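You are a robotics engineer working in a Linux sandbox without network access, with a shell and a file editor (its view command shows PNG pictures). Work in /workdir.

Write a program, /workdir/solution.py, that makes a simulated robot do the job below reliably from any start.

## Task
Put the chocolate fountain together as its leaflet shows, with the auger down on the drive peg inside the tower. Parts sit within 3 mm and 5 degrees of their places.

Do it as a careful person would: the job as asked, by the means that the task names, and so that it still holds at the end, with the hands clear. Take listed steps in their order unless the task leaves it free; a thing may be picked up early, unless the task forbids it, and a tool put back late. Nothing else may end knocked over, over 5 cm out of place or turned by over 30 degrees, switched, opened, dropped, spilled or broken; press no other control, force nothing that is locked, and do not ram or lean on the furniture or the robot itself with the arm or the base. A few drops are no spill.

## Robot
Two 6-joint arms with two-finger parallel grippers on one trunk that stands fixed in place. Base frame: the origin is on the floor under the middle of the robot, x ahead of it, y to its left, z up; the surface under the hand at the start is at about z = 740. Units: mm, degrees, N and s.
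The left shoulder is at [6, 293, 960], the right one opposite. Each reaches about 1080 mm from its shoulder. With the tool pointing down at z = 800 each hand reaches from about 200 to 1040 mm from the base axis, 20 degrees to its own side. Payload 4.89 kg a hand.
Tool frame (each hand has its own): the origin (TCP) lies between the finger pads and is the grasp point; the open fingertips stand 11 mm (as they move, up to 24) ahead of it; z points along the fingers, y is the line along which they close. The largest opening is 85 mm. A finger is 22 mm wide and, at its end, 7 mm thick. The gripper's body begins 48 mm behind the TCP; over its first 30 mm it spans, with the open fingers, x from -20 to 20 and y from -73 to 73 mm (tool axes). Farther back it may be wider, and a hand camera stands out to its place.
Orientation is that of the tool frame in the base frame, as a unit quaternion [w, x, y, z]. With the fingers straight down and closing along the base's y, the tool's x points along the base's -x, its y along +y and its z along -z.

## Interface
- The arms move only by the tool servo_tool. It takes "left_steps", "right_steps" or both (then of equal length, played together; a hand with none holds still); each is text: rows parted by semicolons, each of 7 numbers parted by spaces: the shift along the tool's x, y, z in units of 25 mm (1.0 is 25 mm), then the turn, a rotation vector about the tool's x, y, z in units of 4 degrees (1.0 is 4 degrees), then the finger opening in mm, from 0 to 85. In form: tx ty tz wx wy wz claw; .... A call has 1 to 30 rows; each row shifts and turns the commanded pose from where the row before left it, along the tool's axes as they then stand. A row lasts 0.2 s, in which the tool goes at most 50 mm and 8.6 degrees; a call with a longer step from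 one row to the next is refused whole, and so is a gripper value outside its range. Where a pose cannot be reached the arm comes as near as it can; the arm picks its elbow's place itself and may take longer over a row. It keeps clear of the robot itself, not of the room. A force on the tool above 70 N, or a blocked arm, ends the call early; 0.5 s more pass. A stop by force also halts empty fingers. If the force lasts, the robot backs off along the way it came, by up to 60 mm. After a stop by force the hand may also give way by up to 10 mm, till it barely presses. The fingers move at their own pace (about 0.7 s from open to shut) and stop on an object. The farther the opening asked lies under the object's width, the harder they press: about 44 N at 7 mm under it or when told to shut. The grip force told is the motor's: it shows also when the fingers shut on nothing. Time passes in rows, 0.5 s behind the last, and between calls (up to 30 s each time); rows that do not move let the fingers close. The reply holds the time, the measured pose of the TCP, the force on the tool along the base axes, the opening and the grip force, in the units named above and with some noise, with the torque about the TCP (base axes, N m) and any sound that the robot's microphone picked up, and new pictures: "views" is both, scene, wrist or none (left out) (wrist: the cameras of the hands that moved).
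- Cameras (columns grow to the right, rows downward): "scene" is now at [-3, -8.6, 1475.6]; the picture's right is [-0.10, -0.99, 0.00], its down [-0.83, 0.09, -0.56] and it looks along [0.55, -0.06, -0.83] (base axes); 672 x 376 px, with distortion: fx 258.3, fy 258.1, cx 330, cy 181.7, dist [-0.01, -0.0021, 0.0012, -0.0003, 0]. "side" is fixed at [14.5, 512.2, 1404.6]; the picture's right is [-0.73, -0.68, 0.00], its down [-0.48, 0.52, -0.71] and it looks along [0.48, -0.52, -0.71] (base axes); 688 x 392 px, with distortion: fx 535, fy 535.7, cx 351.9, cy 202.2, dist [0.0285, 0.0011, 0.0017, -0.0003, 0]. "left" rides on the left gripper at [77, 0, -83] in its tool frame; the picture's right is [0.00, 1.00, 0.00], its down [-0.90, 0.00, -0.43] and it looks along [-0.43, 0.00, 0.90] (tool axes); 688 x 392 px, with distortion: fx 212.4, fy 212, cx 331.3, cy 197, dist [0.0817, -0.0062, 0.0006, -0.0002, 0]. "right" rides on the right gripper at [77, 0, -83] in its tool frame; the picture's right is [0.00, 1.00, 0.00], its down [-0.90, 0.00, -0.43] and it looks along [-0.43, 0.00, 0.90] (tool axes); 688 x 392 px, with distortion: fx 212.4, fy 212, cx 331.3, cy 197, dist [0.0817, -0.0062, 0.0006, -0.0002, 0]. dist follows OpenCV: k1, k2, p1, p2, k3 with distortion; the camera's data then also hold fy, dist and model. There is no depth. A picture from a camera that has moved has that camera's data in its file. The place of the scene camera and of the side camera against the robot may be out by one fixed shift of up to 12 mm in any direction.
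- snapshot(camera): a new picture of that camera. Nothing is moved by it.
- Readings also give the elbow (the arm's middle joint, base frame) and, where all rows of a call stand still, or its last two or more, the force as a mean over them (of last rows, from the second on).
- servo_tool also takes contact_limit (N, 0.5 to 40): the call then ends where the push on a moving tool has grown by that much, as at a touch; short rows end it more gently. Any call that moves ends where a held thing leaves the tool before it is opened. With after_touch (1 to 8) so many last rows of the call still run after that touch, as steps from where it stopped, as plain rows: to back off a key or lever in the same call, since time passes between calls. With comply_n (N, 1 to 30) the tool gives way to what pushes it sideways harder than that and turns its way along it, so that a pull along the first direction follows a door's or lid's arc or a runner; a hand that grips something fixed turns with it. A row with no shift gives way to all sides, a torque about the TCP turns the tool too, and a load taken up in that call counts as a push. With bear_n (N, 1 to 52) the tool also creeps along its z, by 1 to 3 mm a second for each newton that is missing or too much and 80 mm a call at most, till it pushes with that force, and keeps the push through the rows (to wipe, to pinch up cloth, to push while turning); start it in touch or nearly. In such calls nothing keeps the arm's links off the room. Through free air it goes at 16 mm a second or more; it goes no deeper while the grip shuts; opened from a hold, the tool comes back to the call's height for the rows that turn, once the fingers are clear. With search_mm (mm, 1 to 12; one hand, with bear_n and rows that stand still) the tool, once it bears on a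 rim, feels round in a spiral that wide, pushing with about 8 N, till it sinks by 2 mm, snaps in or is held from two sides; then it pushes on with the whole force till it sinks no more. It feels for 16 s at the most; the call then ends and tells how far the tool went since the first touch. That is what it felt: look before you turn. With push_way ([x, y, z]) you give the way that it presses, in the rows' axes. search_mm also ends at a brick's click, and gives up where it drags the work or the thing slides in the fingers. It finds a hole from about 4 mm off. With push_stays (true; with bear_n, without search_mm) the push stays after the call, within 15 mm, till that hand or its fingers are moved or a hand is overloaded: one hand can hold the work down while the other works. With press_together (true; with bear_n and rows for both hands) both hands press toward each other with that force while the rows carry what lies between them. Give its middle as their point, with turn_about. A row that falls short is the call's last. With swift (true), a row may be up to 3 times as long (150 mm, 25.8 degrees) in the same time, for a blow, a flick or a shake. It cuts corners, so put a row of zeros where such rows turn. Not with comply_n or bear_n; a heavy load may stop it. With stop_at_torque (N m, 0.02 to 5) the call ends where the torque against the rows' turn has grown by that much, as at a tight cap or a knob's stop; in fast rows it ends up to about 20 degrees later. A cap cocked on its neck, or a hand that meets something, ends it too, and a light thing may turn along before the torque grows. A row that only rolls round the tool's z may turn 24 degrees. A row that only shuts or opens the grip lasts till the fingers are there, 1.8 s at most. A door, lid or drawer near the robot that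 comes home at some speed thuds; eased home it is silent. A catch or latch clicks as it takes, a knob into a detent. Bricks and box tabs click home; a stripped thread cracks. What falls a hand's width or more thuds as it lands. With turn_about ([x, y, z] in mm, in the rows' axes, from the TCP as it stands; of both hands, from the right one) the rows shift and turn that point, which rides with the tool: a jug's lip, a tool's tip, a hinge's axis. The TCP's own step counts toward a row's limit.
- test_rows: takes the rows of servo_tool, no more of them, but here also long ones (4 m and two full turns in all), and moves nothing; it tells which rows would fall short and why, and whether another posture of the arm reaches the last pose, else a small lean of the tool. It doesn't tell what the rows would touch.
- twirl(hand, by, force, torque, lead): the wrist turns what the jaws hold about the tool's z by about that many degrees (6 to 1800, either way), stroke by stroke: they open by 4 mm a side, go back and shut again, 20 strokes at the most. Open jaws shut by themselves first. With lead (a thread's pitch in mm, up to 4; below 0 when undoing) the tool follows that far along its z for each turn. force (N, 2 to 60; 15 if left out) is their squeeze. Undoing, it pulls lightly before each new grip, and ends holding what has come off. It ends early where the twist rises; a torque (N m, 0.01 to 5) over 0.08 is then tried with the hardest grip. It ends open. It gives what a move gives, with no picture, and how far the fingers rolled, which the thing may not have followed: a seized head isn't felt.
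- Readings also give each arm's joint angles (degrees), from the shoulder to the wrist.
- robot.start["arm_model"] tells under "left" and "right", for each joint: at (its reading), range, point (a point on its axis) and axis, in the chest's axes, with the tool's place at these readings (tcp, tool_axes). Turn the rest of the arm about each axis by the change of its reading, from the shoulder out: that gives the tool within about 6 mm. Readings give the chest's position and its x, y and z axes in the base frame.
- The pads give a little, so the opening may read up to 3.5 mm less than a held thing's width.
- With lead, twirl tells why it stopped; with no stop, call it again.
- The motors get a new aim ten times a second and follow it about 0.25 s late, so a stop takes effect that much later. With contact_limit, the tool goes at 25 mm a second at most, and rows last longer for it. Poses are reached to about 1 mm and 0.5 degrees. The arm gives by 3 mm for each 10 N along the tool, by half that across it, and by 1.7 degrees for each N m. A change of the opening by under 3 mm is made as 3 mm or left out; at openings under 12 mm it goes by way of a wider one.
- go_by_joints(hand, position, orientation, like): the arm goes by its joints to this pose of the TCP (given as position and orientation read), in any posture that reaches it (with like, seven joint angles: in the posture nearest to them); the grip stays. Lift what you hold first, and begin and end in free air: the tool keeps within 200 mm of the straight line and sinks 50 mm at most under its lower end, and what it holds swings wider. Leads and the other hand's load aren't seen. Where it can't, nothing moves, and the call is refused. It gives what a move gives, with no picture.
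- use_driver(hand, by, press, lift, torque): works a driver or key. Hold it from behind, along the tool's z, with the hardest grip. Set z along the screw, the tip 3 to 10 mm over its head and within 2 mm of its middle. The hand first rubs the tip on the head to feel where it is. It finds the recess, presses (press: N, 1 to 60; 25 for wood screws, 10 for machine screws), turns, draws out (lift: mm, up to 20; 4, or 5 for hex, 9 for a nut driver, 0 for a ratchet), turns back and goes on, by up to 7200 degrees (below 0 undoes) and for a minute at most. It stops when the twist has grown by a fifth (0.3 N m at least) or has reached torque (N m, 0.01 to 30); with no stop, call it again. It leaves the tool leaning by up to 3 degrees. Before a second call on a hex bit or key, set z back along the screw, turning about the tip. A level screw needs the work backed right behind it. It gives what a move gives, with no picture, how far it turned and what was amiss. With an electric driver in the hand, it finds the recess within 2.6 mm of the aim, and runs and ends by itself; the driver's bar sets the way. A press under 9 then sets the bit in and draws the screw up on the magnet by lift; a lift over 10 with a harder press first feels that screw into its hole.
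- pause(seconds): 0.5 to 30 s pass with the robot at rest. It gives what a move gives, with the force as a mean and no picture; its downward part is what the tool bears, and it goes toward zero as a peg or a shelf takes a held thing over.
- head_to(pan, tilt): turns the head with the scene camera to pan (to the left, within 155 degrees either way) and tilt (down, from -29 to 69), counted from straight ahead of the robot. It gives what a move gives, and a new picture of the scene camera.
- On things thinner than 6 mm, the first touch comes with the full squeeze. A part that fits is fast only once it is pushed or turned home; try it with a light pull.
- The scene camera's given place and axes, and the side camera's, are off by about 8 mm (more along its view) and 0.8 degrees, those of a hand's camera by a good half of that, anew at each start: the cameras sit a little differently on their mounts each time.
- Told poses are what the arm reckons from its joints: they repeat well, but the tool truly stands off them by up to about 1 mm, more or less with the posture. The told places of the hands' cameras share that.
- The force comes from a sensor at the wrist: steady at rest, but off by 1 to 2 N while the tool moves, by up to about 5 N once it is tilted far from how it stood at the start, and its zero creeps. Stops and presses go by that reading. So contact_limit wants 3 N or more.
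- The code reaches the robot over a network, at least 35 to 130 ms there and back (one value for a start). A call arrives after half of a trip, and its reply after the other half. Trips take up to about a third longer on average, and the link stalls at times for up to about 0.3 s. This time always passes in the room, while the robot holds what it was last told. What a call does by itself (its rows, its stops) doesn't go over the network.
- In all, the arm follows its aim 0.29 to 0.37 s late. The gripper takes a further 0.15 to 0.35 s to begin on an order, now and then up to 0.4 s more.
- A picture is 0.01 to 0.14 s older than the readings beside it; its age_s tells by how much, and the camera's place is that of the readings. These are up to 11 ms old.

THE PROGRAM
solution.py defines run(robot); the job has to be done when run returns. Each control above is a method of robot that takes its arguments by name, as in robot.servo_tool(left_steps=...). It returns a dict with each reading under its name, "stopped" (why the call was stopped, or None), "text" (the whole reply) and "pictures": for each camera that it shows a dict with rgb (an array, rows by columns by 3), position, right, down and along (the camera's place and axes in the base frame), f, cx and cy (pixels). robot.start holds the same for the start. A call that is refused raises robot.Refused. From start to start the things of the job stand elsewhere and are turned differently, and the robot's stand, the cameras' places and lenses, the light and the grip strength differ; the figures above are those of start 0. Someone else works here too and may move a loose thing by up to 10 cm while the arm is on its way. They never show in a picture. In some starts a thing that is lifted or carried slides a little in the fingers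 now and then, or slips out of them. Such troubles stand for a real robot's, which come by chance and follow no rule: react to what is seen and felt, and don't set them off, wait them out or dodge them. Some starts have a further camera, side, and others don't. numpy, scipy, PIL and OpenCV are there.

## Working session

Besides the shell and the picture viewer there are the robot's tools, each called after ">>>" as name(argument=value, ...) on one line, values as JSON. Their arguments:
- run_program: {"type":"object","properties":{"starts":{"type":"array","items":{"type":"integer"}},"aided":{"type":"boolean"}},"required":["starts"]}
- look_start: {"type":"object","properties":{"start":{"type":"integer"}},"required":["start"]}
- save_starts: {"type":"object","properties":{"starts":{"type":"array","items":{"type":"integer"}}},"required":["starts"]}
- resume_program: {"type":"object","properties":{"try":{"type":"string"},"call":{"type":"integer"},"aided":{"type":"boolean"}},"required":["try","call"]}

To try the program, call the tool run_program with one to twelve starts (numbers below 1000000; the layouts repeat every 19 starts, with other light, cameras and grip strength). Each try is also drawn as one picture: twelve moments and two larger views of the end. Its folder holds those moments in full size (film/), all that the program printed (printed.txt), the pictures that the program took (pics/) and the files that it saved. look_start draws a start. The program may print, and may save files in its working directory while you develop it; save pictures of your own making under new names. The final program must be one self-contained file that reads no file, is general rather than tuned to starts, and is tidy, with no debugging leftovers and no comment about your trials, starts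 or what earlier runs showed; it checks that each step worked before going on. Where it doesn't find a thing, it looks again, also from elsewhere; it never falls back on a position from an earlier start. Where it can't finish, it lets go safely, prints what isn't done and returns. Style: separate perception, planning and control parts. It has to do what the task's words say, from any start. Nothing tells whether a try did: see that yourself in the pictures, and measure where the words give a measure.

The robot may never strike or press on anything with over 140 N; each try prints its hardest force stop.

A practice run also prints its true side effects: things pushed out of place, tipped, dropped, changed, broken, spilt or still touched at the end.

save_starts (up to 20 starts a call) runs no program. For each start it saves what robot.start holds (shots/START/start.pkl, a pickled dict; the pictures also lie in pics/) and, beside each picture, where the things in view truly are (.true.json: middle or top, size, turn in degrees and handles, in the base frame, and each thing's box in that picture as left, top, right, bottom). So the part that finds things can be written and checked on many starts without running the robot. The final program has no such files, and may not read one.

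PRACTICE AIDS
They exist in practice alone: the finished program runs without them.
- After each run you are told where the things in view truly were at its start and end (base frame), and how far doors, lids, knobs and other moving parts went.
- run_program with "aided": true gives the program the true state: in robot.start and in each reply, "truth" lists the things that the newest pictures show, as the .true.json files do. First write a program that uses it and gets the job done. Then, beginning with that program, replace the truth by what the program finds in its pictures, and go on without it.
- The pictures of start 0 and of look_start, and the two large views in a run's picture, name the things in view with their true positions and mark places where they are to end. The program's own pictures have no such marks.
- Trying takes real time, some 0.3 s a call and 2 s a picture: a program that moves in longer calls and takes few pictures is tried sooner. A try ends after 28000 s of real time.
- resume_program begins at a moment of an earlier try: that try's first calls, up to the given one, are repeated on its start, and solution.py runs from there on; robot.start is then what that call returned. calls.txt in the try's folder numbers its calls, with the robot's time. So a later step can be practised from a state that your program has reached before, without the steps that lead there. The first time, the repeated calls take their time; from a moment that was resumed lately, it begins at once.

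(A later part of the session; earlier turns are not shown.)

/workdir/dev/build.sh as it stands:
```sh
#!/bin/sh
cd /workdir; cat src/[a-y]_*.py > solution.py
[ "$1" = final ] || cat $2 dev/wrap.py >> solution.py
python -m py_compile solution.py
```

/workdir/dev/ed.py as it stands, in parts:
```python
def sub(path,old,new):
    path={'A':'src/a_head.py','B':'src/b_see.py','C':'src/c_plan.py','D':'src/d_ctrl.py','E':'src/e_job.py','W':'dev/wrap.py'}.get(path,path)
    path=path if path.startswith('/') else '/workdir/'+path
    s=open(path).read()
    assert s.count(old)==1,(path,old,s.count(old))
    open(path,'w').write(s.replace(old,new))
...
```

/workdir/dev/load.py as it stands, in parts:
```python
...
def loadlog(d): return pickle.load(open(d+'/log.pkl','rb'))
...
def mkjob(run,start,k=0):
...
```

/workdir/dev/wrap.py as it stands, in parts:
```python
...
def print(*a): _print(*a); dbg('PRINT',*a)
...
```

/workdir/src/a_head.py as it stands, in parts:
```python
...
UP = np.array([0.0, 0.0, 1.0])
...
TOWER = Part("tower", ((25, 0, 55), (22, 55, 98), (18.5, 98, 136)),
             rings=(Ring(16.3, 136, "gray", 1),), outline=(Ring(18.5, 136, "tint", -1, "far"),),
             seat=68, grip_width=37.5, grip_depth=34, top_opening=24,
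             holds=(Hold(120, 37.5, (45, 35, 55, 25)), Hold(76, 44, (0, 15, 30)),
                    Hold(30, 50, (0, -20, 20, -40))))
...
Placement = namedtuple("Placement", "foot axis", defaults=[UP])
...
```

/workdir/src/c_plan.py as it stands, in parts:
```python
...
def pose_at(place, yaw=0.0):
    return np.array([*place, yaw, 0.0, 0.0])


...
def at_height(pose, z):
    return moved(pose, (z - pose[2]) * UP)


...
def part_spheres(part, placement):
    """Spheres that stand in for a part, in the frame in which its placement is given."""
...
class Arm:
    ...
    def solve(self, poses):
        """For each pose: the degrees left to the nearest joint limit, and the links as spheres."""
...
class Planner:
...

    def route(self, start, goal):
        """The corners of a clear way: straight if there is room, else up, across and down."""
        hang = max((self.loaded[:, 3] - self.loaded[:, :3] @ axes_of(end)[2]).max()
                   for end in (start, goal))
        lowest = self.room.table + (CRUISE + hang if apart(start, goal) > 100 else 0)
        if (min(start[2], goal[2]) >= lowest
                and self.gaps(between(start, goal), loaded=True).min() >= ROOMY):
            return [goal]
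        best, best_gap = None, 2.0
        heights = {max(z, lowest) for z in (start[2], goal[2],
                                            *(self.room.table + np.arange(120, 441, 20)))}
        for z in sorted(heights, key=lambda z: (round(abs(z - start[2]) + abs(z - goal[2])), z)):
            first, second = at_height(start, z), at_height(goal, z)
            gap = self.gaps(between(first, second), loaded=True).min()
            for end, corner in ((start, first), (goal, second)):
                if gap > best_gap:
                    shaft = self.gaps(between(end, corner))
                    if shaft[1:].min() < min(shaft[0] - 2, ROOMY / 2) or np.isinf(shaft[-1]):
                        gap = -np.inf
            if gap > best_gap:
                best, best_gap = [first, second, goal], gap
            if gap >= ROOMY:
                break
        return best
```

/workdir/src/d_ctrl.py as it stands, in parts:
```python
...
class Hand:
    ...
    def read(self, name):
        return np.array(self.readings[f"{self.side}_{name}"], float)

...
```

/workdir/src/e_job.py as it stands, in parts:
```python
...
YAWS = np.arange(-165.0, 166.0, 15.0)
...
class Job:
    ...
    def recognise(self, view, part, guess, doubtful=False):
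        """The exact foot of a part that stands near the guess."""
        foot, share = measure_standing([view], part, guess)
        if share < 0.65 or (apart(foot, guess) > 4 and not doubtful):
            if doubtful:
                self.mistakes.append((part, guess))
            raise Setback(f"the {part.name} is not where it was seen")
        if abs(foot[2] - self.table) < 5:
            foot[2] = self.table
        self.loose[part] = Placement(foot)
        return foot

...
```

```bash
cd /workdir; cat proto/f.py dev/load.py dev/wrap.py dev/drop.py dev/ed.py dev/ends.py dev/d.sh dev/ev.sh
```

```text
from functools import lru_cache
from itertools import pairwise
def dome(rim, neck, height, start=25):
    a=np.radians(np.linspace(start,85,9))
    r=(np.cos(a)-np.cos(a[-1]))/(np.cos(a[0])-np.cos(a[-1])); h=(np.sin(a)-np.sin(a[0]))/(np.sin(a[-1])-np.sin(a[0]))
    return tuple(zip(neck+(rim-neck)*r,height*h))
PROF={'base':((74,0),(74,68),(94,94),(88,94),(65,68),(30.2,68),(30.2,81.5),(25.4,81.5),(25.4,68),(0,68)),
'tower':((22.5,20),(22.5,0),(25,0),(25,60),(22,60),(22,98),(18.5,98),(18.5,136),(16.3,136),(16.3,110)),
'large tier':dome(66,26.5,29)+((26.5,42),(22.2,42),(22.2,27)),'small tier':dome(50,23.2,22)+((23.2,36),(19,36),(19,21)),
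'crown':((28,28),(22,15),(22,0),(19,0),(19,12),(16,12),(16,15),(26.5,28)),'auger':((0,0),(10,0),(10,24),(5,24),(5,112),(7,112),(7,134),(0,134))}
STEP=0.7
@lru_cache
def skin(part):
    """points, normals; crease points, tangents"""
    prof=np.array(PROF[part.name],float); P=[];N=[];C=[];T=[]
    dirs=unit(np.diff(prof,axis=0))
    def circle(r): return heading(np.arange(0,360,57.3*STEP/max(r,1)))
    for a,b,(dr,dh) in zip(prof,prof[1:],dirs):
        for r,h in np.linspace(a,b,int(np.linalg.norm(b-a)/STEP)+2):
            out=circle(r); P.append(r*out+h*UP); N.append(dh*out-dr*UP)
    bends=np.concatenate([[1],1-(dirs[1:]*dirs[:-1]).sum(1),[1]])
    for (r,h) in prof[(bends>0.2)&(prof[:,0]>0)]:
        out=circle(r); C.append(r*out+h*UP); T.append(np.cross(UP,out))
    if part is AUGER:
        t=np.arange(0,FLIGHT_TURNS,STEP/97); out=heading(360*t); h=(FLIGHT_START+FLIGHT_PITCH*t)[:,None]*UP
        for r in np.arange(FLIGHT_RADIUS,SHAFT_RADIUS,-STEP): P.append(r*out+h); N.append(0*out+[0,0,9])
        C.append(FLIGHT_RADIUS*out+h); T.append(unit(np.cross(UP,out)*97+FLIGHT_PITCH*UP))
    mid=part.height/2*UP
    return np.float32(np.vstack(P)-mid),np.float32(np.vstack(N)),np.float32(np.vstack(C)-mid),np.float32(np.vstack(T))
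def depth_map(pixels,depths,shape):
    d=np.full(shape,9999,np.float32); u,v=np.round(pixels).astype(int).T
    ok=(u>=0)&(u<shape[1])&(v>=0)&(v<shape[0])&(depths>20)
    np.minimum.at(d,(v[ok],u[ok]),depths[ok]); return cv2.dilate(d,np.ones((3,3)))
def edges_from(part,camera,cell):
    P,N,C,T=skin(part)
    rays=P-np.float32(camera); dist=np.sqrt((rays*rays).sum(1)); graze=np.abs((rays*N).sum(1))<0.07*dist
    pts=np.vstack([P[graze],C]); tan=np.vstack([unit(np.cross(N[graze],rays[graze])),T])
    z=-unit(camera); x=unit(np.cross(z,[0.3,0.1,1.0])); ax=np.float32(np.column_stack([x,np.cross(z,x),z]))
    def shoot(r): q=r@ax; return q[:,:2]/q[:,2:]*np.linalg.norm(camera)*0.9+150,q[:,2]
    dm=depth_map(*shoot(rays),(300,300)); px,d=shoot(pts-camera); u,v=np.round(px).astype(int).T
    keep=np.flatnonzero(d<dm[v,u]+1.5)
    _,first=np.unique(np.round(px[keep]/cell)@[1,1000],return_index=True)
    return pts[keep[first]],tan[keep[first]]
K=64
@lru_cache
def outlines(part):
    rng=np.random.default_rng(0); table=np.zeros((18,36,K,2,3),np.float32)
    for i in range(18):
        for j in range(36):
            th,ph=10*i+5,10*j+5
            if part is AUGER or j==0:
                p,t=edges_from(part,280*(np.sin(np.radians(th))*heading(float(ph))+np.cos(np.radians(th))*UP),2.0)
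                pick=rng.permutation(np.resize(rng.permutation(len(p)),K)); table[i,j,:,0]=p[pick]; table[i,j,:,1]=p[pick]+t[pick]
            else: table[i,j]=table[i,0]@turn(UP,10*j).T
    return table
@lru_cache
def gap_table(part):
    prof=np.array(PROF[part.name],float)
    if part is AUGER: prof=np.array([(0,0),(10,0),(15.5,24),(15.5,112),(7,112),(7,134),(0,134)],float)
    im=np.ones((500,400),np.uint8); cv2.polylines(im,[np.round(prof+[0,200]).astype(np.int32)],False,0)
    return cv2.distanceTransform(im,cv2.DIST_L2,5)
def gaps_to(part,pl,points):
    rel=points-np.float32(pl.foot); h=rel@np.float32(pl.axis); r=np.sqrt(np.maximum((rel*rel).sum(-1)-h*h,0))
    return gap_table(part)[np.clip(h+200.5,0,499).astype(int),np.minimum(r+0.5,399).astype(int)]
def spread_dirs(n):
    k=np.arange(n)+0.5; z=1-2*k/n; return np.vstack([UP,-UP,np.sqrt(1-z*z)[:,None]*heading(137.508*k)+z[:,None]*UP])
def frames(axes):
    x=unit(np.cross(axes,[0.31,0.95,0.02])); return np.stack([x,np.cross(axes,x),axes],-1)
def hull_points(part,step=9):
    P=skin(part)[0]; _,i=np.unique(np.round(P/step)@[1,100,10000],return_index=True); 
    C=skin(part)[2]; _,k=np.unique(np.round(C/step)@[1,100,10000],return_index=True)
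    return np.vstack([P[i],C[k]])
def fountain_field(stack):
    """signed distance over (height, radius) from the table and the fountain"""
    im=np.zeros((400,300),np.uint8); im[:101]=1
    for part in stack:
        prof=np.array(PROF[part.name],float)
        if part is AUGER: prof=np.array([(10,0),(15.5,24),(15.5,112),(7,112),(7,134)],float)
        poly=np.vstack([[0,prof[0,1]],prof,[0,prof[-1,1]]])
        cv2.fillPoly(im,[np.round(poly+[0,100+part.seat]).astype(np.int32)],1)
    return cv2.distanceTransform(1-im,cv2.DIST_L2,5)-cv2.distanceTransform(im,cv2.DIST_L2,5)
def rests(part,stack,cell=6):
    """(radius, height, axes) in which the part is borne"""
    field=fountain_field(stack); R=np.float32(frames(spread_dirs(300))); pts=hull_points(part,12 if part.radius>30 else 9)@R.transpose(0,2,1)
    ways=np.float32(heading(np.arange(0,360,45.0))); lead=pts@ways.T
    out=[]
    radii=np.arange(0,100+np.hypot(part.radius,part.height/2)+cell,cell)
    for r in radii:
        col=np.hypot(pts[...,0]+r,pts[...,1]).astype(int)
        for z in np.arange(12,stack[-1].seat+stack[-1].height+part.height,4):
            g=field[np.clip(pts[...,2]+z+100.5,0,399).astype(int),col]
            ok=np.flatnonzero(np.abs(g.min(1)+0.5)<3)
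            if len(ok):
                reach=np.where((g[ok]<6.5)[...,None],lead[ok],-99).max(1).min(1)
                out+=[(r,z,k) for k in ok[reach>-3]]
    return np.array(out),R,radii[-1]
import glob,pickle,sys,time,os
sys.path.insert(0,'/workdir/dev')
exec(''.join(open(f).read() for f in sorted(glob.glob('/workdir/src/[a-y]_*.py'))))
from mont import mont
np.set_printoptions(suppress=True,linewidth=200,precision=2)
NAMES={'base':'chocolate fountain base','auger':'white auger','tower':'fountain tower','large tier':'large fountain tier','small tier':'small fountain tier','crown':'fountain crown'}
def mkview(l,mount=np.zeros(6),offset=np.zeros(3)):
    c=l['cam']
    if c in('left','right'): return View(l['pic'],min(85,l['state'][c+'_grip_width']),mount,offset)
    return View(l['pic'])
def truth(l):
    return {k:t for t in l['state'].get('truth',[]) for k,n in NAMES.items() if n==t['name']}
def loadlog(d): return pickle.load(open(d+'/log.pkl','rb'))
PARTS={p.name:p for p in LEAFLET_ORDER}
def mkjob(run,start,k=0):
    st=pickle.load(open(sorted(glob.glob('/workdir/runs/%s/state*'%run),key=lambda f:int(f.split('state')[-1][:-4]))[k],'rb'))
    class R: pass
    r=R(); r.start=pickle.load(open('/workdir/shots/%d/start.pkl'%(start%19),'rb')); r.start.update(st['readings'])
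    j=Job(r); j.base=st['base']; j.front=st['front']; j.wall=st['wall']; j.clutter=st['clutter']
    j.loose={PARTS[n]:Placement(*q) for n,q in st['loose'].items()}; j.fitted=[PARTS[n] for n in st['fitted']]
    for h,(m,o) in zip(j.hands,st['mounts']): h.mount=m; h.offset=o
    return j

# ---- development logging (never part of the final program)
import pickle as _pk, time as _time, traceback as _tb
_f=open('dbg.txt','w'); _log=[]
np.set_printoptions(suppress=True,linewidth=250,precision=2)
def dbg(*a): _f.write(' '.join(str(x) for x in a)+'\n'); _f.flush()
_print=print
def print(*a): _print(*a); dbg('PRINT',*a)
def said(r): return [l for l in r['text'].split('\n') if l and not l.startswith(('t:','left_','right_','chest','head','left joints','right joints'))]
class _Spy:
    def __init__(s,r): s.r=r; s.start=r.start; s.Refused=r.Refused; s.n=0; s.state=dict(r.start); s.keep(r.start,'start')
    def keep(s,rep,tag):
        for c,p in (rep.get('pictures') or {}).items():
            _log.append(dict(tag=tag,cam=c,pic=p,state={k:v for k,v in s.state.items() if k not in('pictures','arm_model')}))
    def __getattr__(s,name):
        def call(**kw):
            rep=getattr(s.r,name)(**kw); s.n+=1
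            if name=='test_rows': dbg(s.n,name,rep.get('text')); return rep
            s.state.update(rep); fr=_tb.extract_stack()[:-1]; tag='/'.join(x.name for x in fr[-5:] if x.name not in('play','stand_still','run','call','<module>','_run','<listcomp>'))
            s.keep(rep,'%d %s'%(s.n,tag))
            if name=='snapshot': dbg('    pic #%d'%(len(_log)-1))
            h='left' if 'left_steps' in kw or kw.get('camera')=='left' else 'right'
            o={k:v for k,v in kw.items() if not k.endswith('_steps')}
            if name!='snapshot' and not tag.endswith('shoot'): dbg(s.n,'t',rep.get('t'),tag,h[0],o or '',rep.get(h+'_position'),'w',rep.get(h+'_grip_width'),'F',rep.get(h+'_wrist_force'),rep.get(h+'_wrist_torque') if o and 'camera' not in o else '',('#%d'%(len(_log)-1)) if rep.get('pictures') else '',(rep.get('stopped') or '')[:60],said(rep) if o and 'camera' not in o and 'contact_limit' not in o else '')
            return rep
        return call
def _show(x):
    if isinstance(x,(tuple,list)): return '('+','.join(_show(y) for y in x[:6])+')'
    if isinstance(x,Part): return x.name
    if isinstance(x,(float,np.floating)): return '%.2f'%x
    if isinstance(x,np.ndarray): return str(x) if x.size<8 else 'arr'
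    if isinstance(x,(int,bool,str)) or x is None: return str(x)
    return '.'
def _trace(name):
    g=globals(); f=g.get(name)
    if f is None: return
    def w(*a,**k):
        r=f(*a,**k); dbg('   ',name,_show([x for x in a if isinstance(x,(Part,np.ndarray))][:2]),'->',_show(r)); return r
    g[name]=w
for _n in('measure_standing','calibrate_mount','find_lying','table_edges','find_standing','find_base'): _trace(_n)
def _method(name):
    f=getattr(Job,name,None)
    if f is None: return
    def w(s,*a,**k):
        r=f(s,*a,**k)
        if name=='survey':
            dbg('STATE',s.base,s.front,s.wall,{p.name:(q.foot,q.axis) for p,q in s.loose.items()})
            _pk.dump(dict(base=s.base,front=s.front,wall=s.wall,clutter=s.clutter,loose={p.name:tuple(q) for p,q in s.loose.items()},fitted=[p.name for p in s.fitted],readings={k:v for k,v in s.hands[0].readings.items() if k!='pictures'},mounts=[(h.mount,h.offset) for h in s.hands]),open('state%d.pkl'%len(_log),'wb'))
        else: dbg('RESULT',name,_show(a),_show(r))
        return r
    setattr(Job,name,w)
for _n in('survey','feel_top','plan_shift'): _method(_n)
_run=run
def run(robot):
    try: _run(_Spy(robot))
    except Exception: dbg(_tb.format_exc()); raise
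    finally: _pk.dump(_log,open('log.pkl','wb'))

# ---- experiment: drop one kind of part on purpose near the fountain until it is not found any more
import os as _os, random as _rd
_rd.seed(_os.urandom(8))
_victim=_rd.choice(VICTIMS)
class _End(Exception): pass
_bo=Job.bring_over
_drops=[0]
def _bring(s):
    hand,part,(held,_),_=s.load
    if part.name!=_victim: return _bo(s)
    if _drops[0]>=5: raise _End()
    _drops[0]+=1
    hover=max(e.seat+e.height for e in [BASE]+s.fitted)+32
    z=s.table+max(hover,CRUISE)+held[2]
    p=at_height(hand.pose,z); hand.follow([p],CARRY_SPEED)
    way=(s.base-p[:3])*[1,1,0]; L=np.linalg.norm(way); way/=L
    d=_rd.uniform(0,94+part.radius)
    n=max(int((L-d)/22),3)
    poses=np.array([moved(p,way*min(L,(L-d)*k/n)) for k in range(n+3)])
    axes=axes_of(p); sh=np.diff(poses[:,:3],axis=0)@axes/25
    rows=['%.4f %.4f %.4f 0 0 0 %d'%(*v,0 if k<n-2 else min(85,part.grip_width+25)) for k,v in enumerate(sh)]
    hand.readings.update(s.robot.servo_tool(**{hand.side+'_steps':'; '.join(rows)}))
    hand.holding=False; hand.order=min(85,part.grip_width+25)
    s.robot.pause(seconds=3)
    r=s.robot.snapshot(camera='scene')
    dbg('DROP',part.name,'d=%.0f'%d,[((np.array(t['centre'])-s.base).round(),t['tilt']) for t in r.get('truth',[]) if part.name.split()[0] in t['name']])
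    raise Setback('dropped on purpose')
Job.bring_over=_bring
_sv=Job.survey
def _survey(s,shift):
    _sv(s,shift)
    if _drops[0] and (s.to_do[0] not in s.loose or _drops[0]>=5):
        raise _End()
Job.survey=_survey
_jr=Job.run
def _jrun(s):
    try: _jr(s)
    except _End:
        dbg('ENDCALL',s.robot.n)
        for h in s.hands:
            for yaw in (0,70,-70):
                if s.go_to_first(h,[looking_at(s.base+80*UP,dist,yaw+e,25) for dist in (300,350,400) for e in (0,35,-35)]): h.shoot()
            s.park(h)
Job.run=_jrun
def sub(path,old,new):
    path={'A':'src/a_head.py','B':'src/b_see.py','C':'src/c_plan.py','D':'src/d_ctrl.py','E':'src/e_job.py','W':'dev/wrap.py'}.get(path,path)
    path=path if path.startswith('/') else '/workdir/'+path
    s=open(path).read()
    assert s.count(old)==1,(path,old,s.count(old))
    open(path,'w').write(s.replace(old,new))
def cut(path,first,last,new):
    """replace from `first` up to (not including) `last`"""
    path='/workdir/'+{'A':'src/a_head.py','B':'src/b_see.py','C':'src/c_plan.py','D':'src/d_ctrl.py','E':'src/e_job.py','W':'dev/wrap.py'}[path]
    s=open(path).read()
    assert s.count(first)==1,(first,s.count(first))
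    i=s.index(first); j=s.index(last,i+1) if last else len(s)
    open(path,'w').write(s[:i]+new+s[j:])
import sys
exec(open('/workdir/dev/load.py').read())
ims=[]
for d in sorted(glob.glob('/workdir/runs/%s*'%sys.argv[1])):
    txt=open(d+'/dbg.txt').read()
    if 'DROP' not in txt and len(sys.argv)<3: continue
    name=[l for l in txt.split('\n') if l.startswith('DROP')][-1][5:].split(' d=')[0] if 'DROP' in txt else 'auger'
    log=loadlog(d); c=[(l,truth(l)[name]) for l in log[-12:] if l['cam'] in('left','right') and name in truth(l)]
    if not c: continue
    t=c[-1][1]; P=np.array(t['centre'])
    def q(l):
        v=mkview(l); px=v.project(P); return np.linalg.norm(P-v.place)+2*abs(px[1]-150)+0.5*abs(px[0]-340)
    l=min([x[0] for x in c],key=q); p=l['pic']; v=mkview(l); px=v.project(P).astype(int)
    im=cv2.copyMakeBorder(np.array(p['rgb']),200,200,200,200,0)[px[1]+200-90:px[1]+200+90,px[0]+200-110:px[0]+200+110]
    im=cv2.resize(im,None,fx=1.45,fy=1.45,interpolation=cv2.INTER_CUBIC)[...,::-1].copy()
    cv2.putText(im,'%s %s tilt %s'%(d.split('start')[-1],name,t['tilt']),(2,14),0,0.5,(0,255,255),1); ims.append(im)
mont(ims,'/tmp/v.png',4)
#!/bin/sh
grep -v 'sweep/\|calibrate/\|pic #\|park/\|table_edges' /workdir/runs/$1/dbg.txt | sed 's/fit\///; s/go_to_first/gtf/; s/{.contact_limit.: /{cl /' | cut -c1-${2:-175}
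#!/bin/sh
# events of a run: what led to each setback
grep -v 'pic #\|measure_st\|find_st\|table_edges\|STATE\|sweep/\|calibrate' /workdir/runs/$1/dbg.txt | sed 's/fit\///; s/go_to_first/gtf/; s/{.contact_limit.: /{cl /; s/stopped in row/@/' | awk -v n=${2:-2} '/PRINT Setback/{ if ($0!=last) {for(i=n;i>0;i--) print b[(NR-i)%20]; print}; last=$0 } {b[NR%20]=$0; if ($0 ~ /clasp/) last=""}' | cut -c1-${3:-170}
```

```bash
cd /workdir; dev/build.sh; dev/ev.sh 014_start4 4 | head -40; ls runs/014_start4; grep -n STATE runs/014_start4/dbg.txt | cut -c1-600 | head -3
```

```text
100 t 167.9 take/approach/feel r {cl 5.0} [820.7, -56.5, 930.6] w 68.5 F [0.8, 0.6, 0.3] [-0.08, 0.11, 0.02]   
103 t 172.7 take/approach/feel r {cl 5.0} [820.5, -57.1, 865.5] w 68.5 F [0.1, 0.6, 0.8] [-0.07, 0.03, 0.02]   
104 t 174.0 take/approach/settle r  [820.8, -56.0, 864.5] w 68.5 F [0.9, 0.5, 0.5]    
105 t 176.5 clasp/clasp/grip r  [820.9, -55.9, 864.6] w 37.2 F [1.0, 0.8, 0.4]    
PRINT Setback: there is no clear way for the right arm.
147 t 245.7 take/go/follow r  [820.0, -54.8, 931.1] w 67.3 F [0.3, 0.2, 0.7]    
148 t 246.6 take/approach/feel r {cl 5.0} [820.0, -54.9, 931.4] w 67.3 F [0.3, 0.1, 0.7] [-0.01, 0.05, 0.02]   
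151 t 251.4 take/approach/feel r {cl 5.0} [822.1, -55.6, 864.4] w 67.3 F [0.9, -0.2, 0.5] [0.02, 0.16, 0.02]   
152 t 253.6 clasp/clasp/grip r  [822.1, -55.7, 864.4] w 37.5 F [0.7, 0.1, 0.7]    
PRINT Setback: there is no clear way for the right arm.
195 t 321.9 take/approach/feel r {cl 5.0} [820.2, -53.9, 930.7] w 67.9 F [0.3, 0.3, 0.5] [-0.03, 0.07, 0.01]   
198 t 326.8 take/approach/feel r {cl 5.0} [820.8, -54.8, 864.5] w 67.9 F [0.5, 0.1, 1.1] [0.01, 0.08, 0.03]   
199 t 328.1 take/approach/settle r  [821.6, -54.8, 864.7] w 67.9 F [0.5, 0.4, 0.1]    
200 t 330.2 clasp/clasp/grip r  [821.7, -54.9, 864.8] w 37.2 F [0.5, -0.2, 0.9]    
PRINT Setback: there is no clear way for the right arm.
242 t 395.7 take/go/follow r  [820.7, -56.4, 930.1] w 67.3 F [-0.6, -0.7, 0.2]    
243 t 396.6 take/approach/feel r {cl 5.0} [820.9, -56.6, 931.2] w 67.3 F [-0.9, 0.3, 0.4] [-0.03, -0.11, 0.02]   
246 t 401.4 take/approach/feel r {cl 5.0} [822.1, -55.6, 864.7] w 67.3 F [0.0, 0.8, 1.6] [-0.1, 0.02, 0.02]   
247 t 403.5 clasp/clasp/grip r  [822.1, -55.5, 864.8] w 38.1 F [0.3, 0.9, 1.2]    
PRINT Setback: there is no clear way for the right arm.
290 t 474.2 take/approach/feel r {cl 5.0} [820.6, -54.6, 930.1] w 67.9 F [0.6, 0.2, 0.6] [-0.01, 0.09, 0.02]   
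293 t 479.0 take/approach/feel r {cl 5.0} [820.4, -55.8, 864.9] w 67.9 F [0.0, 0.5, 1.8] [-0.06, 0.02, 0.03]   
294 t 480.3 take/approach/settle r  [821.9, -54.6, 864.3] w 67.9 F [0.5, 0.1, 0.8]    
295 t 482.3 clasp/clasp/grip r  [822.0, -54.7, 864.3] w 37.5 F [0.4, 0.2, 1.2]    
PRINT Setback: there is no clear way for the right arm.
337 t 549.5 take/go/follow r  [821.3, -55.6, 932.2] w 67.9 F [0.4, 0.0, 0.8]    
338 t 550.4 take/approach/feel r {cl 5.0} [821.2, -56.9, 930.1] w 67.9 F [0.2, 0.0, 1.6] [0.01, 0.05, 0.02]   
341 t 555.2 take/approach/feel r {cl 5.0} [821.4, -55.6, 864.5] w 67.9 F [0.2, 0.4, 1.5] [-0.05, 0.07, 0.02]   
342 t 557.2 clasp/clasp/grip r  [821.4, -55.0, 864.8] w 38.1 F [1.0, 0.5, 1.3]    
PRINT Setback: there is no clear way for the right arm.
385 t 625.4 take/approach/feel r {cl 5.0} [820.0, -55.9, 930.8] w 67.9 F [0.1, -0.1, 1.6] [0.04, 0.02, 0.01]   
388 t 630.2 take/approach/feel r {cl 5.0} [822.6, -55.7, 865.3] w 67.9 F [0.1, 0.0, 1.2] [0.0, 0.02, 0.02]   
389 t 631.5 take/approach/settle r  [821.7, -55.5, 864.2] w 67.9 F [-0.8, -0.2, 1.4]    
390 t 634.0 clasp/clasp/grip r  [821.3, -55.4, 864.2] w 38.1 F [-0.5, 0.3, 1.4]    
PRINT Setback: there is no clear way for the right arm.
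calls.txt
dbg.txt
film
film.png
log.pkl
pics
printed.txt
solution.py
state101.pkl
state26.pkl
state41.pkl
state53.pkl
state65.pkl
state77.pkl
state89.pkl
65:STATE [669.63 -50.07 739.04] 489.6333312988281 -620.0670776367188 {'large tier': (array([601.63, 235.93, 739.04]), array([0., 0., 1.])), 'small tier': (array([ 595.63, -284.07,  739.04]), array([0., 0., 1.])), 'tower': (array([821.63, -54.07, 739.04]), array([0., 0., 1.])), 'crown': (array([ 745.63, -246.07,  739.04]), array([0., 0., 1.])), 'auger': (array([839.63, 111.93, 739.04]), array([0., 0., 1.]))}
136:STATE [669.63 -50.07 739.04] 489.6333312988281 -620.0670776367188 {'large tier': (array([601.63, 235.93, 739.04]), array([0., 0., 1.])), 'small tier': (array([ 595.63, -284.07,  739.04]), array([0., 0., 1.])), 'tower': (array([821.63, -54.07, 739.04]), array([0., 0., 1.])), 'crown': (array([ 747.63, -248.07,  739.04]), array([0., 0., 1.]))}
182:STATE [669.63 -50.07 739.04] 489.6333312988281 -625.0670776367188 {'large tier': (array([601.63, 237.93, 739.04]), array([0., 0., 1.])), 'small tier': (array([ 595.63, -284.07,  739.04]), array([0., 0., 1.])), 'tower': (array([823.63, -54.07, 739.04]), array([0., 0., 1.])), 'crown': (array([ 747.63, -248.07,  739.04]), array([0., 0., 1.]))}
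```

```bash
cd /workdir; grep -h 'measure_standing (auger' runs/013_*/dbg.txt runs/014_*/dbg.txt | cut -c1-140 | head -80; dev/d.sh 014_start11 | head -60
```

```text
    measure_standing (auger,[492.47 124.55 739.91]) -> ([497.2  122.84 735.29],1.00)
    measure_standing (auger,[497.2  122.84 739.91]) -> ([497.06 123.22 739.68],0.88)
    measure_standing (auger,[631.56  65.93 739.93]) -> ([624.14  65.66 746.08],1.00)
    measure_standing (auger,[624.14  65.66 746.08]) -> ([624.74  66.68 749.7 ],0.86)
    measure_standing (auger,[ 408.   -118.72  739.95]) -> ([ 409.66 -122.99  739.33],1.00)
    measure_standing (auger,[ 409.66 -122.99  739.95]) -> ([ 410.13 -123.16  738.12],0.96)
    measure_standing (auger,[ 483.96 -222.31  740.3 ]) -> ([ 486.01 -222.3   740.03],1.00)
    measure_standing (auger,[ 486.01 -222.3   740.3 ]) -> ([ 486.08 -222.05  747.14],0.84)
    measure_standing (auger,[754.68  15.11 739.79]) -> ([754.7   11.93 738.59],0.98)
    measure_standing (auger,[754.7   11.93 739.79]) -> ([755.48  12.71 743.16],0.86)
    measure_standing (auger,[ 684.68 -116.89  739.79]) -> ([ 686.29 -117.89  738.49],1.00)
    measure_standing (auger,[ 686.29 -117.89  739.79]) -> ([ 686.61 -117.67  738.27],0.90)
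    measure_standing (auger,[711.91 198.73 739.5 ]) -> ([712.67 197.87 738.84],1.00)
    measure_standing (auger,[712.67 197.87 739.5 ]) -> ([713.   196.94 737.2 ],0.89)
    measure_standing (auger,[ 717.96 -182.62  740.29]) -> ([ 718.18 -182.63  739.6 ],1.00)
    measure_standing (auger,[ 718.18 -182.63  740.29]) -> ([ 718.84 -183.45  738.81],0.96)
    measure_standing (auger,[ 656.33 -175.26  739.46]) -> ([ 658.01 -178.11  738.98],1.00)
    measure_standing (auger,[ 658.01 -178.11  739.46]) -> ([ 658.67 -176.81  738.15],0.94)
    measure_standing (auger,[524.37 183.34 739.86]) -> ([525.44 183.38 739.03],0.98)
    measure_standing (auger,[525.44 183.38 739.86]) -> ([525.07 183.67 740.62],0.84)
    measure_standing (auger,[732.22  96.57 740.21]) -> ([732.2   98.23 739.56],0.98)
    measure_standing (auger,[732.2   98.23 740.21]) -> ([732.87  97.51 738.53],0.84)
    measure_standing (auger,[ 412.85 -123.92  740.38]) -> ([ 414.58 -124.63  739.73],1.00)
    measure_standing (auger,[ 414.58 -124.63  740.38]) -> ([ 414.31 -125.17  743.45],0.98)
    measure_standing (auger,[520.56 108.3  739.77]) -> ([523.83 108.92 739.6 ],0.98)
    measure_standing (auger,[523.83 108.92 739.77]) -> ([524.45 107.94 744.74],0.90)
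    measure_standing (auger,[476.92 174.79 740.35]) -> ([480.68 171.84 739.74],0.98)
    measure_standing (auger,[480.68 171.84 740.35]) -> ([480.67 171.56 743.28],0.94)
    measure_standing (auger,[755.53  11.15 739.83]) -> ([758.54   9.53 738.86],0.98)
    measure_standing (auger,[758.54   9.53 739.83]) -> ([758.75  10.35 740.45],0.91)
    measure_standing (auger,[ 717.23 -180.61  739.95]) -> ([ 717.9  -180.75  738.78],1.00)
    measure_standing (auger,[ 717.9  -180.75  739.95]) -> ([ 718.2  -181.34  733.65],0.91)
    measure_standing (auger,[ 657.06 -175.6   739.93]) -> ([ 659.32 -177.76  739.68],1.00)
    measure_standing (auger,[ 659.32 -177.76  739.93]) -> ([ 658.8  -176.7   735.33],0.88)
    measure_standing (auger,[ 666.06 -189.6   739.93]) -> ([ 666.99 -189.64  739.5 ],1.00)
    measure_standing (auger,[ 666.99 -189.64  739.93]) -> ([ 667.16 -188.47  748.1 ],0.85)
    measure_standing (auger,[731.67  95.57 740.39]) -> ([732.42  95.16 738.96],0.98)
    measure_standing (auger,[732.42  95.16 740.39]) -> ([733.    96.27 745.11],0.82)
    measure_standing (auger,[521.56 108.5  739.71]) -> ([524.08 108.97 738.88],0.98)
    measure_standing (auger,[524.08 108.97 739.71]) -> ([525.07 108.6  745.87],0.92)
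    measure_standing (auger,[778.46 257.22 739.81]) -> ([780.52 255.01 738.96],0.98)
    measure_standing (auger,[780.52 255.01 739.81]) -> ([780.19 254.4  739.28],0.89)
    measure_standing (auger,[442.74   1.04 740.47]) -> ([442.64  -1.56 739.84],1.00)
    measure_standing (auger,[442.64  -1.56 740.47]) -> ([441.57  -1.25 741.16],0.75)
    measure_standing (auger,[692.4  282.97 740.01]) -> ([692.43 279.76 739.06],0.98)
    measure_standing (auger,[692.43 279.76 740.01]) -> ([691.87 279.63 743.36],0.86)
    measure_standing (auger,[839.63 111.93 739.04]) -> ([843.8  112.72 738.2 ],0.98)
    measure_standing (auger,[843.8  112.72 739.04]) -> ([844.73 112.61 744.8 ],0.85)
    measure_standing (auger,[ 408.08 -118.92  740.04]) -> ([ 409.79 -123.46  739.19],1.00)
    measure_standing (auger,[ 409.79 -123.46  740.04]) -> ([ 410.22 -123.34  736.76],0.89)
    measure_standing (auger,[ 486.21 -218.14  740.72]) -> ([ 488.27 -222.86  740.24],1.00)
    measure_standing (auger,[ 488.27 -222.86  740.72]) -> ([ 488.3  -222.44  749.13],0.84)
    find_standing (base) -> (0.56,[564.  18. 740.])
    find_standing (base) -> (0.72,[555.  15. 740.])
    find_standing (base) -> (0.75,[557.  17. 740.])
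    calibrate_mount ([557.  17. 740.]) -> ([557.23  17.39 739.95],0.99,[ 0.07 -0.48  0.79 -0.54  0.41 -0.25])
    find_standing (base) -> (0.73,[559.23  13.39 739.95])
    calibrate_mount ([559.23  13.39 739.95]) -> ([556.68  15.74 739.84],0.99,[ 0.93 -4.12 -0.44 -0.55  0.27 -0.25])
    measure_standing (bowl,[557.23  17.39 739.95]) -> ([557.29  17.46 739.94],0.97)
    find_standing (large tier) -> (0.91,[505.23 271.39 739.95])
    find_standing (small tier) -> (0.88,[ 595.23 -256.61  739.95])
    find_standing (tower) -> (0.69,[767.23 -52.61 739.95])
    find_standing (crown) -> (0.88,[ 517.23 -138.61  739.95])
    find_standing (auger) -> (0.94,[ 717.23 -180.61  739.95])
STATE [557.23  17.39 739.95] 392.2343444824219 -572.606201171875 {'large tier': (array([505.23, 271.39, 739.95]), array([0., 0., 1.])), 'small tier': (array([ 595.23, -256.61,
73 t 111.7 take/look_down/gtf/follow r  [738.2, -108.8, 929.7] w 43.6 F [-0.1, -0.1, 0.5]    
    measure_standing (auger,[ 717.23 -180.61  739.95]) -> ([ 717.9  -180.75  738.78],1.00)
76 t 115.8 take/go/follow r  [717.1, -182.8, 930.9] w 43.6 F [0.4, 0.7, 0.1]    
77 t 116.8 take/approach/feel r {cl 5.0} [717.3, -182.6, 928.7] w 43.6 F [0.1, 0.3, 0.4] [-0.07, 0.02, -0.02]   
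    measure_standing (auger,[ 717.9  -180.75  739.95]) -> ([ 718.2  -181.34  733.65],0.91)
80 t 121.3 take/approach/feel r {cl 5.0} [717.6, -182.6, 871.1] w 43.6 F [-0.1, 0.4, 0.7] [-0.05, -0.01, 0.0]   
81 t 122.6 take/approach/settle r  [717.5, -182.6, 871.0] w 43.6 F [-0.2, 0.3, 1.0]    
82 t 124.5 clasp/clasp/grip r  [717.8, -183.0, 872.9] w 14.4 F [0.2, -0.1, 4.4]    
83 t 131.0 _bring/bring_over/go/follow r  [556.6, 15.4, 1004.0] w 14.0 F [0.5, 0.1, 0.4]    
    measure_standing (bowl,[557.23  17.39 739.95]) -> ([557.56  17.48 740.87],1.00)
86 t 133.5 _bring/bring_over/settle r  [556.4, 15.4, 1005.0] w 14.0 F [0.1, 0.2, 0.3]    
87 t 136.4 lower/feel r {cl 5.0} [557.8, 15.2, 960.8] w 14.0 F [-0.2, 0.4, 1.8] [-0.09, 0.0, 0.02]  stopped in row 12 (right hand): the force on the tool change 
88 t 143.2 lower/twist r {'bear_n': 5, 'stop_at_torque': 0.1} [557.5, 15.2, 953.8] w 14.0 F [-3.0, 0.3, 5.4] [-0.16, 0.3, -0.01]   []
89 t 145.3 let_go/grip r  [557.4, 15.1, 953.9] w 36.4 F [-0.1, 0.8, 0.5]    
90 t 147.0 w/feel_top/follow r  [557.4, 14.8, 998.6] w 36.4 F [0.1, 0.5, 0.5]    
91 t 149.2 w/feel_top/grip r  [557.4, 14.8, 998.6] w 0.0 F [-0.1, 0.5, 0.5]    
92 t 150.5 w/feel_top/settle r  [557.3, 15.9, 998.6] w 0.0 F [-0.2, 0.2, 0.2]    
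93 t 152.0 w/feel_top/feel r {cl 4} [556.5, 15.9, 982.2] w 0.0 F [-0.3, 0.4, 0.6] [-0.09, -0.02, 0.01]   
94 t 153.5 w/feel_top/feel r {cl 4} [556.6, 15.7, 979.1] w 0.0 F [-0.3, 0.3, 1.6] [-0.06, -0.06, -0.01]  stopped in row 4 (right hand): the force on the tool changed 
95 t 154.8 w/feel_top/follow r  [556.3, 15.8, 993.7] w 0.0 F [0.0, -0.1, 0.2]    
RESULT feel_top (.,auger) 13.34
PRINT Setback: the auger is not on its seat.
    measure_standing (bowl,[557.23  17.39 739.95]) -> ([557.59  18.08 741.69],1.00)
    find_standing (large tier) -> (0.91,[505.23 271.39 739.95])
    find_standing (small tier) -> (0.91,[ 595.23 -256.61  739.95])
    find_standing (tower) -> (0.65,[767.23 -52.61 739.95])
    find_standing (crown) -> (0.79,[ 517.23 -140.61  739.95])
    find_standing (auger) -> (0.27,[509.23 391.39 739.95])
    find_lying (auger,arr) -> ((0.61,([867.98 133.82 754.45],[-0.13 -0.99  0.  ])),(0.51,([513.23 508.39 754.45],[-0. -1.  0.])),(0.49,([853.98 -12.18 754.45],[-0.13 -0.99  0.
STATE [557.23  17.39 739.95] 392.2343444824219 -572.606201171875 {'large tier': (array([505.23, 271.39, 739.95]), array([0., 0., 1.])), 'small tier': (array([ 595.23, -256.61,
130 t 213.4 look_at_lying/look_down/gtf/follow l  [783.7, 46.5, 980.2] w 85.2 F [-0.2, 0.4, 0.6]    
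    find_lying (auger,arr) -> ((0.37,([870.98 133.82 754.45],[-0.13 -0.99  0.  ])),(-0.00,([763.16  22.93 754.45],[-0.21 -0.98  0.  ])),(-0.00,([809.23  24.39 754.45],[ 0. -1.
PRINT Setback: the auger is not where it was seen.
    measure_standing (bowl,[557.23  17.39 739.95]) -> ([558.27  16.82 741.35],1.00)
    find_standing (large tier) -> (0.89,[505.23 273.39 739.95])
    find_standing (small tier) -> (0.90,[ 595.23 -256.61  739.95])
    find_standing (tower) -> (0.77,[767.23 -52.61 739.95])
    find_standing (crown) -> (0.75,[ 517.23 -140.61  739.95])
    find_standing (auger) -> (0.37,[627.23 483.39 739.95])
    find_lying (auger,arr) -> ((0.50,([857.98  -0.18 754.45],[-0.13 -0.99  0.  ])),(0.50,([513.23 510.39 754.45],[-0. -1.  0.])),(0.49,([867.98 117.82 754.45],[-0.13 -0.99  0.
STATE [557.23  17.39 739.95] 392.2343444824219 -572.606201171875 {'large tier': (array([505.23, 273.39, 739.95]), array([0., 0., 1.])), 'small tier': (array([ 595.23, -256.61,
PRINT Setback: the auger was not found.
    measure_standing (bowl,[557.23  17.39 739.95]) -> ([557.9   17.37 741.76],1.00)
    find_standing (large tier) -> (0.89,[505.23 273.39 739.95])
    find_standing (small tier) -> (0.91,[ 595.23 -256.61  739.95])
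    find_standing (tower) -> (0.67,[767.23 -52.61 739.95])
    find_standing (crown) -> (0.77,[ 517.23 -140.61  739.95])
```

```bash
cd /workdir; python dev/ends.py 014; cat dev/mont.py
```

```text
import sys,cv2,numpy as np,glob
def mont(files,out,cols=2,scale=1,crop=None):
    ims=[]
    for f in files:
        im=cv2.imread(f) if isinstance(f,str) else f
        if crop: im=im[crop[1]:crop[3],crop[0]:crop[2]]
        im=cv2.resize(im,None,fx=scale,fy=scale,interpolation=cv2.INTER_CUBIC)
        if isinstance(f,str): cv2.putText(im,f.split('/')[-1],(5,15),0,0.5,(0,255,255),1)
        ims.append(im)
    H=max(i.shape[0] for i in ims);W=max(i.shape[1] for i in ims)
    ims=[cv2.copyMakeBorder(i,0,H-i.shape[0],0,W-i.shape[1],0) for i in ims]
    while len(ims)%cols: ims.append(ims[0]*0)
    cv2.imwrite(out,np.vstack([np.hstack(ims[j:j+cols]) for j in range(0,len(ims),cols)]))
if __name__=='__main__':
    mont(sys.argv[4:],sys.argv[1],int(sys.argv[2]),float(sys.argv[3]))
```

View /tmp/v.png

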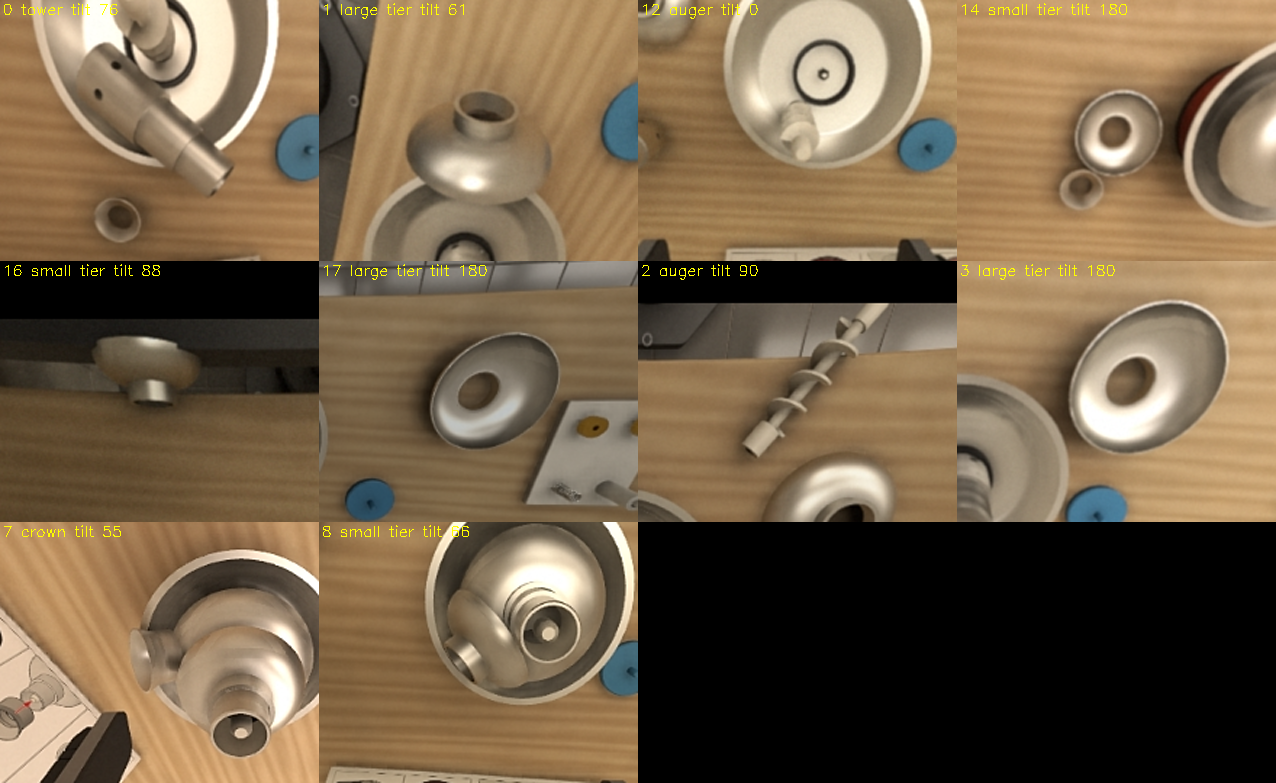

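```bash
cd /workdir; cat > /tmp/t.py <<'E'
exec(open('/workdir/dev/load.py').read())
j=mkjob('014_start4',4,1)
h=j.hands[1]
foot=j.loose[TOWER].foot
for hand in j.hands:
  for z in (865,930,1000,1030,1060,1080):
    ps=np.array([pose_at([foot[0],foot[1],z],y) for y in YAWS[::2]])
    print(hand.side,z,hand.arm.solve(ps)[0].round())
a=h.arm; print(a.root,a.offset,a.upper,a.fore,a.link,a.tool)
print(part_spheres(TOWER,Placement(np.array([0,0,125.]),-UP)))
E
python /tmp/t.py
```

```text
left 865 [ 3.  3.  3.  3.  3.  3.  3.  3.  3.  3.  3. -7.]
left 930 [-12. -12. -12. -12. -12. -12. -12. -12. -12. -12. -12. -12.]
left 1000 [-20. -20. -20. -20. -20. -20. -20. -20. -20. -20. -20. -20.]
left 1030 [-20. -20. -20. -20. -20. -20. -20. -20. -20. -20. -20. -20.]
left 1060 [-20. -20. -20. -20. -20. -20. -20. -20. -20. -20. -20. -20.]
left 1080 [-20. -20. -20. -20. -20. -20. -20. -20. -20. -20. -20. -20.]
right 865 [-13.  13.  27.  27.  27.  27.  27.  27.  27.  27.  27.  17.]
right 930 [-13.  13.  21.  21.  21.  21.  21.  21.  21.  21.  21.  17.]
right 1000 [-13.  11.  11.  11.  11.  11.  11.  11.  11.  11.  11.  11.]
right 1030 [-13.   5.   5.   5.   5.   5.   5.   5.   5.   5.   5.   5.]
right 1060 [-13.  -5.  -5.  -5.  -5.  -5.  -5.  -5.  -5.  -5.  -5.  -5.]
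right 1080 [-20. -20. -20. -20. -20. -20. -20. -20. -20. -20. -20. -20.]
[  59.9 -419.9  960.2] 133.9864 424.96749572641295 392.0573288333334 100.06911905037245 242.07018126663107
[[  0.    0.  112.5  25. ]
 [  0.    0.   87.5  25. ]
 [  0.    0.   62.5  25. ]
 [  0.    0.   37.5  25. ]
 [  0.    0.   12.5  25. ]]
```

```bash
cd /workdir; cat > /tmp/e.py <<'E'
exec(open('/workdir/dev/ed.py').read())
sub('C','''    def route(self, start, goal):''','''    def corner_over(self, pose, z):
        """The pose at height z, or as little lower as the arm needs to reach it."""
        poses = np.array([at_height(pose, z - drop) for drop in range(0, 81, 10)])
        return poses[np.argmax(self.arm.solve(poses)[0] > 2)]

    def route(self, start, goal):''')
sub('C','first, second = at_height(start, z), at_height(goal, z)','first, second = self.corner_over(start, z), self.corner_over(goal, z)')
sub('E','''        if abs(foot[2] - self.table) < 5:
            foot[2] = self.table
''','''        if not doubtful or foot[2] < guess[2] + 5:
            foot[2] = guess[2]
''')
E
python /tmp/e.py; cat /tmp/prof.py /tmp/p2.py; python - <<'E'
exec(open('/workdir/dev/load.py').read())
log=loadlog('/workdir/runs/014_start7')
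print([(l['tag'],l['cam']) for l in log[-18:]])
print(log[-1]['state']['truth'])
E
```

```text
def dome(r0,r1,h): return [(r1+(r0-r1)*np.cos(a),h*np.sin(a)) for a in np.radians([0,20,40,60,90])]
PROF={'base':[(76,0),(76,66),(94,90),(94,94),(88,94),(62,68),(30.2,68),(30.2,81.5),(25.4,81.5)],
'tower':[(25,0),(25,60),(22,62),(22,98),(18.5,100),(18.5,136),(16.3,136)],
'large tier':dome(66,26.5,29)+[(26.5,42),(22.2,42)],'small tier':dome(50,23.2,22)+[(23.2,36),(19,36)],
'crown':[(22,0),(22,15),(28,28),(26,28)],'auger':[(10,0),(10,24),(7,112),(7,134)]}
exec(open('dev/load.py').read())
B=pickle.load(open('/tmp/best.pkl','rb'))
exec(open('/tmp/prof.py').read())
def rect(l,mount,off,P,foot,prof,half,S,draw):
    v=mkview(l,mount,off); p=l['pic']
    und=cv2.undistort(np.array(p['rgb']),v.lens,np.array(p['dist']))
    z=unit(P-v.place); x=unit(np.cross(z,UP)); y=np.cross(z,x); D=np.linalg.norm(P-v.place)
    g=(np.arange(S)-S/2)*2*half/S; pts=P+g[None,:,None]*x+g[:,None,None]*y
    px=v.project(pts).astype(np.float32); im=cv2.remap(und,px,None,cv2.INTER_CUBIC)[...,::-1].copy()
    if draw:
      for r,h in prof:
        q=foot+r*heading(np.arange(0,360,max(2,200/max(r,1))))+h*UP-v.place; u=np.stack([q@x,q@y],1)/(q@z)[:,None]*D*S/2/half+S/2
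        for a in u.astype(int): cv2.circle(im,tuple(map(int,a)),0,(0,0,255),-1)
    return im
ims=[]
for k in sys.argv[1].split(','):
    for i in map(int,sys.argv[2].split(',')):
        l,m,o,P,t=B[k][i]; foot=np.array([*P[:2],740.]); part=BASE if k=='base' else PARTS[k]
        f,sh=measure_standing([mkview(l,m,o)],part,foot,(3,3,0.5))
        if apart(f,foot)<2.5: foot=f
        for draw in (0,1): ims.append(rect(l,m,o,P,foot,PROF[k],max(t['size'])*0.62,320,draw))
mont(ims,'/tmp/v.png',4)
[('169 fit/take/view/shoot', 'right'), ('176 _jrun/fit/_bring', 'scene'), ('181 w/_survey/survey/sweep/shoot', 'left'), ('184 w/_survey/survey/sweep/shoot', 'left'), ('187 w/_survey/survey/sweep/shoot', 'left'), ('190 w/_survey/survey/sweep/shoot', 'left'), ('193 w/_survey/survey/sweep/shoot', 'left'), ('197 w/_survey/survey/sweep/shoot', 'right'), ('200 w/_survey/survey/sweep/shoot', 'right'), ('203 w/_survey/survey/sweep/shoot', 'right'), ('206 w/_survey/survey/sweep/shoot', 'right'), ('209 w/_survey/survey/sweep/shoot', 'right'), ('213 _jrun/shoot', 'left'), ('216 _jrun/shoot', 'left'), ('219 _jrun/shoot', 'left'), ('223 _jrun/shoot', 'right'), ('226 _jrun/shoot', 'right'), ('229 _jrun/shoot', 'right')]
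[{'name': 'chocolate fountain base', 'centre': [492.0, 13.0, 787.0], 'size': [188.0, 188.0, 94.0], 'yaw': -88.0, 'tilt': 0, 'foot_top_z': [740.0, 834.0]}, {'name': 'white auger', 'centre': [492.0, 13.0, 875.0], 'size': [31.0, 31.0, 134.0], 'yaw': -23.0, 'tilt': 0, 'foot_top_z': [808.0, 942.0]}, {'name': 'fountain tower', 'centre': [492.0, 13.0, 876.0], 'size': [50.0, 50.0, 136.0], 'yaw': -33.0, 'tilt': 0, 'foot_top_z': [808.0, 944.0]}, {'name': 'large fountain tier', 'centre': [492.0, 13.0, 861.0], 'size': [132.0, 132.0, 42.0], 'yaw': -168.0, 'tilt': 0, 'foot_top_z': [840.0, 882.0]}, {'name': 'small fountain tier', 'centre': [492.0, 13.0, 904.0], 'size': [100.0, 100.0, 36.0], 'yaw': -113.0, 'tilt': 0, 'foot_top_z': [886.0, 922.0]}, {'name': 'fountain crown', 'centre': [558.0, -20.0, 853.0], 'size': [56.0, 56.0, 28.0], 'yaw': -60.0, 'tilt': 55, 'foot_top_z': [816.0, 891.0]}, {'name': 'piston rod', 'centre': [525.0, 480.0, 838.0], 'size': [16.0, 16.0, 176.0], 'yaw': -90.0, 'tilt': 0, 'foot_top_z': [750.0, 926.0]}, {'name': 'drying peg', 'centre': [555.0, 170.0, 754.0], 'size': [72.0, 72.0, 28.0], 'yaw': -90.0, 'tilt': 0, 'foot_top_z': [740.0, 768.0]}, {'name': 'glaze depositor', 'centre': [455.0, 660.0, 842.0], 'size': [148.0, 210.0, 205.0], 'yaw': -90.0, 'tilt': 0, 'foot_top_z': [740.0, 945.0]}, {'name': 'coil spring', 'centre': [525.0, 420.0, 765.0], 'size': [15.0, 15.0, 30.0], 'yaw': -90.0, 'tilt': 0, 'foot_top_z': [750.0, 780.0]}, {'name': 'brass thumb nut', 'centre': [435.0, 480.0, 756.0], 'size': [26.0, 26.0, 13.0], 'yaw': 90.0, 'tilt': 0, 'foot_top_z': [750.0, 763.0]}, {'name': 'white parts board', 'centre': [480.0, 450.0, 765.0], 'size': [120.0, 150.0, 50.0], 'yaw': -90.0, 'tilt': 0, 'foot_top_z': [740.0, 790.0]}, {'name': 'brass thumb nut', 'centre': [435.0, 420.0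, 756.0], 'size': [26.0, 26.0, 13.0], 'yaw': 90.0, 'tilt': 0, 'foot_top_z': [750.0, 763.0]}, {'name': 'depositor leaflet', 'centre': [814.0, 660.0, 873.0], 'size': [420.0, 193.0, 265.0], 'yaw': -90.0, 'tilt': 0, 'foot_top_z': [740.0, 1005.0]}, {'name': 'fountain leaflet', 'centre': [829.0, -32.0, 873.0], 'size': [420.0, 193.0, 265.0], 'yaw': -82.0, 'tilt': 0, 'foot_top_z': [740.0, 1005.0]}]
```

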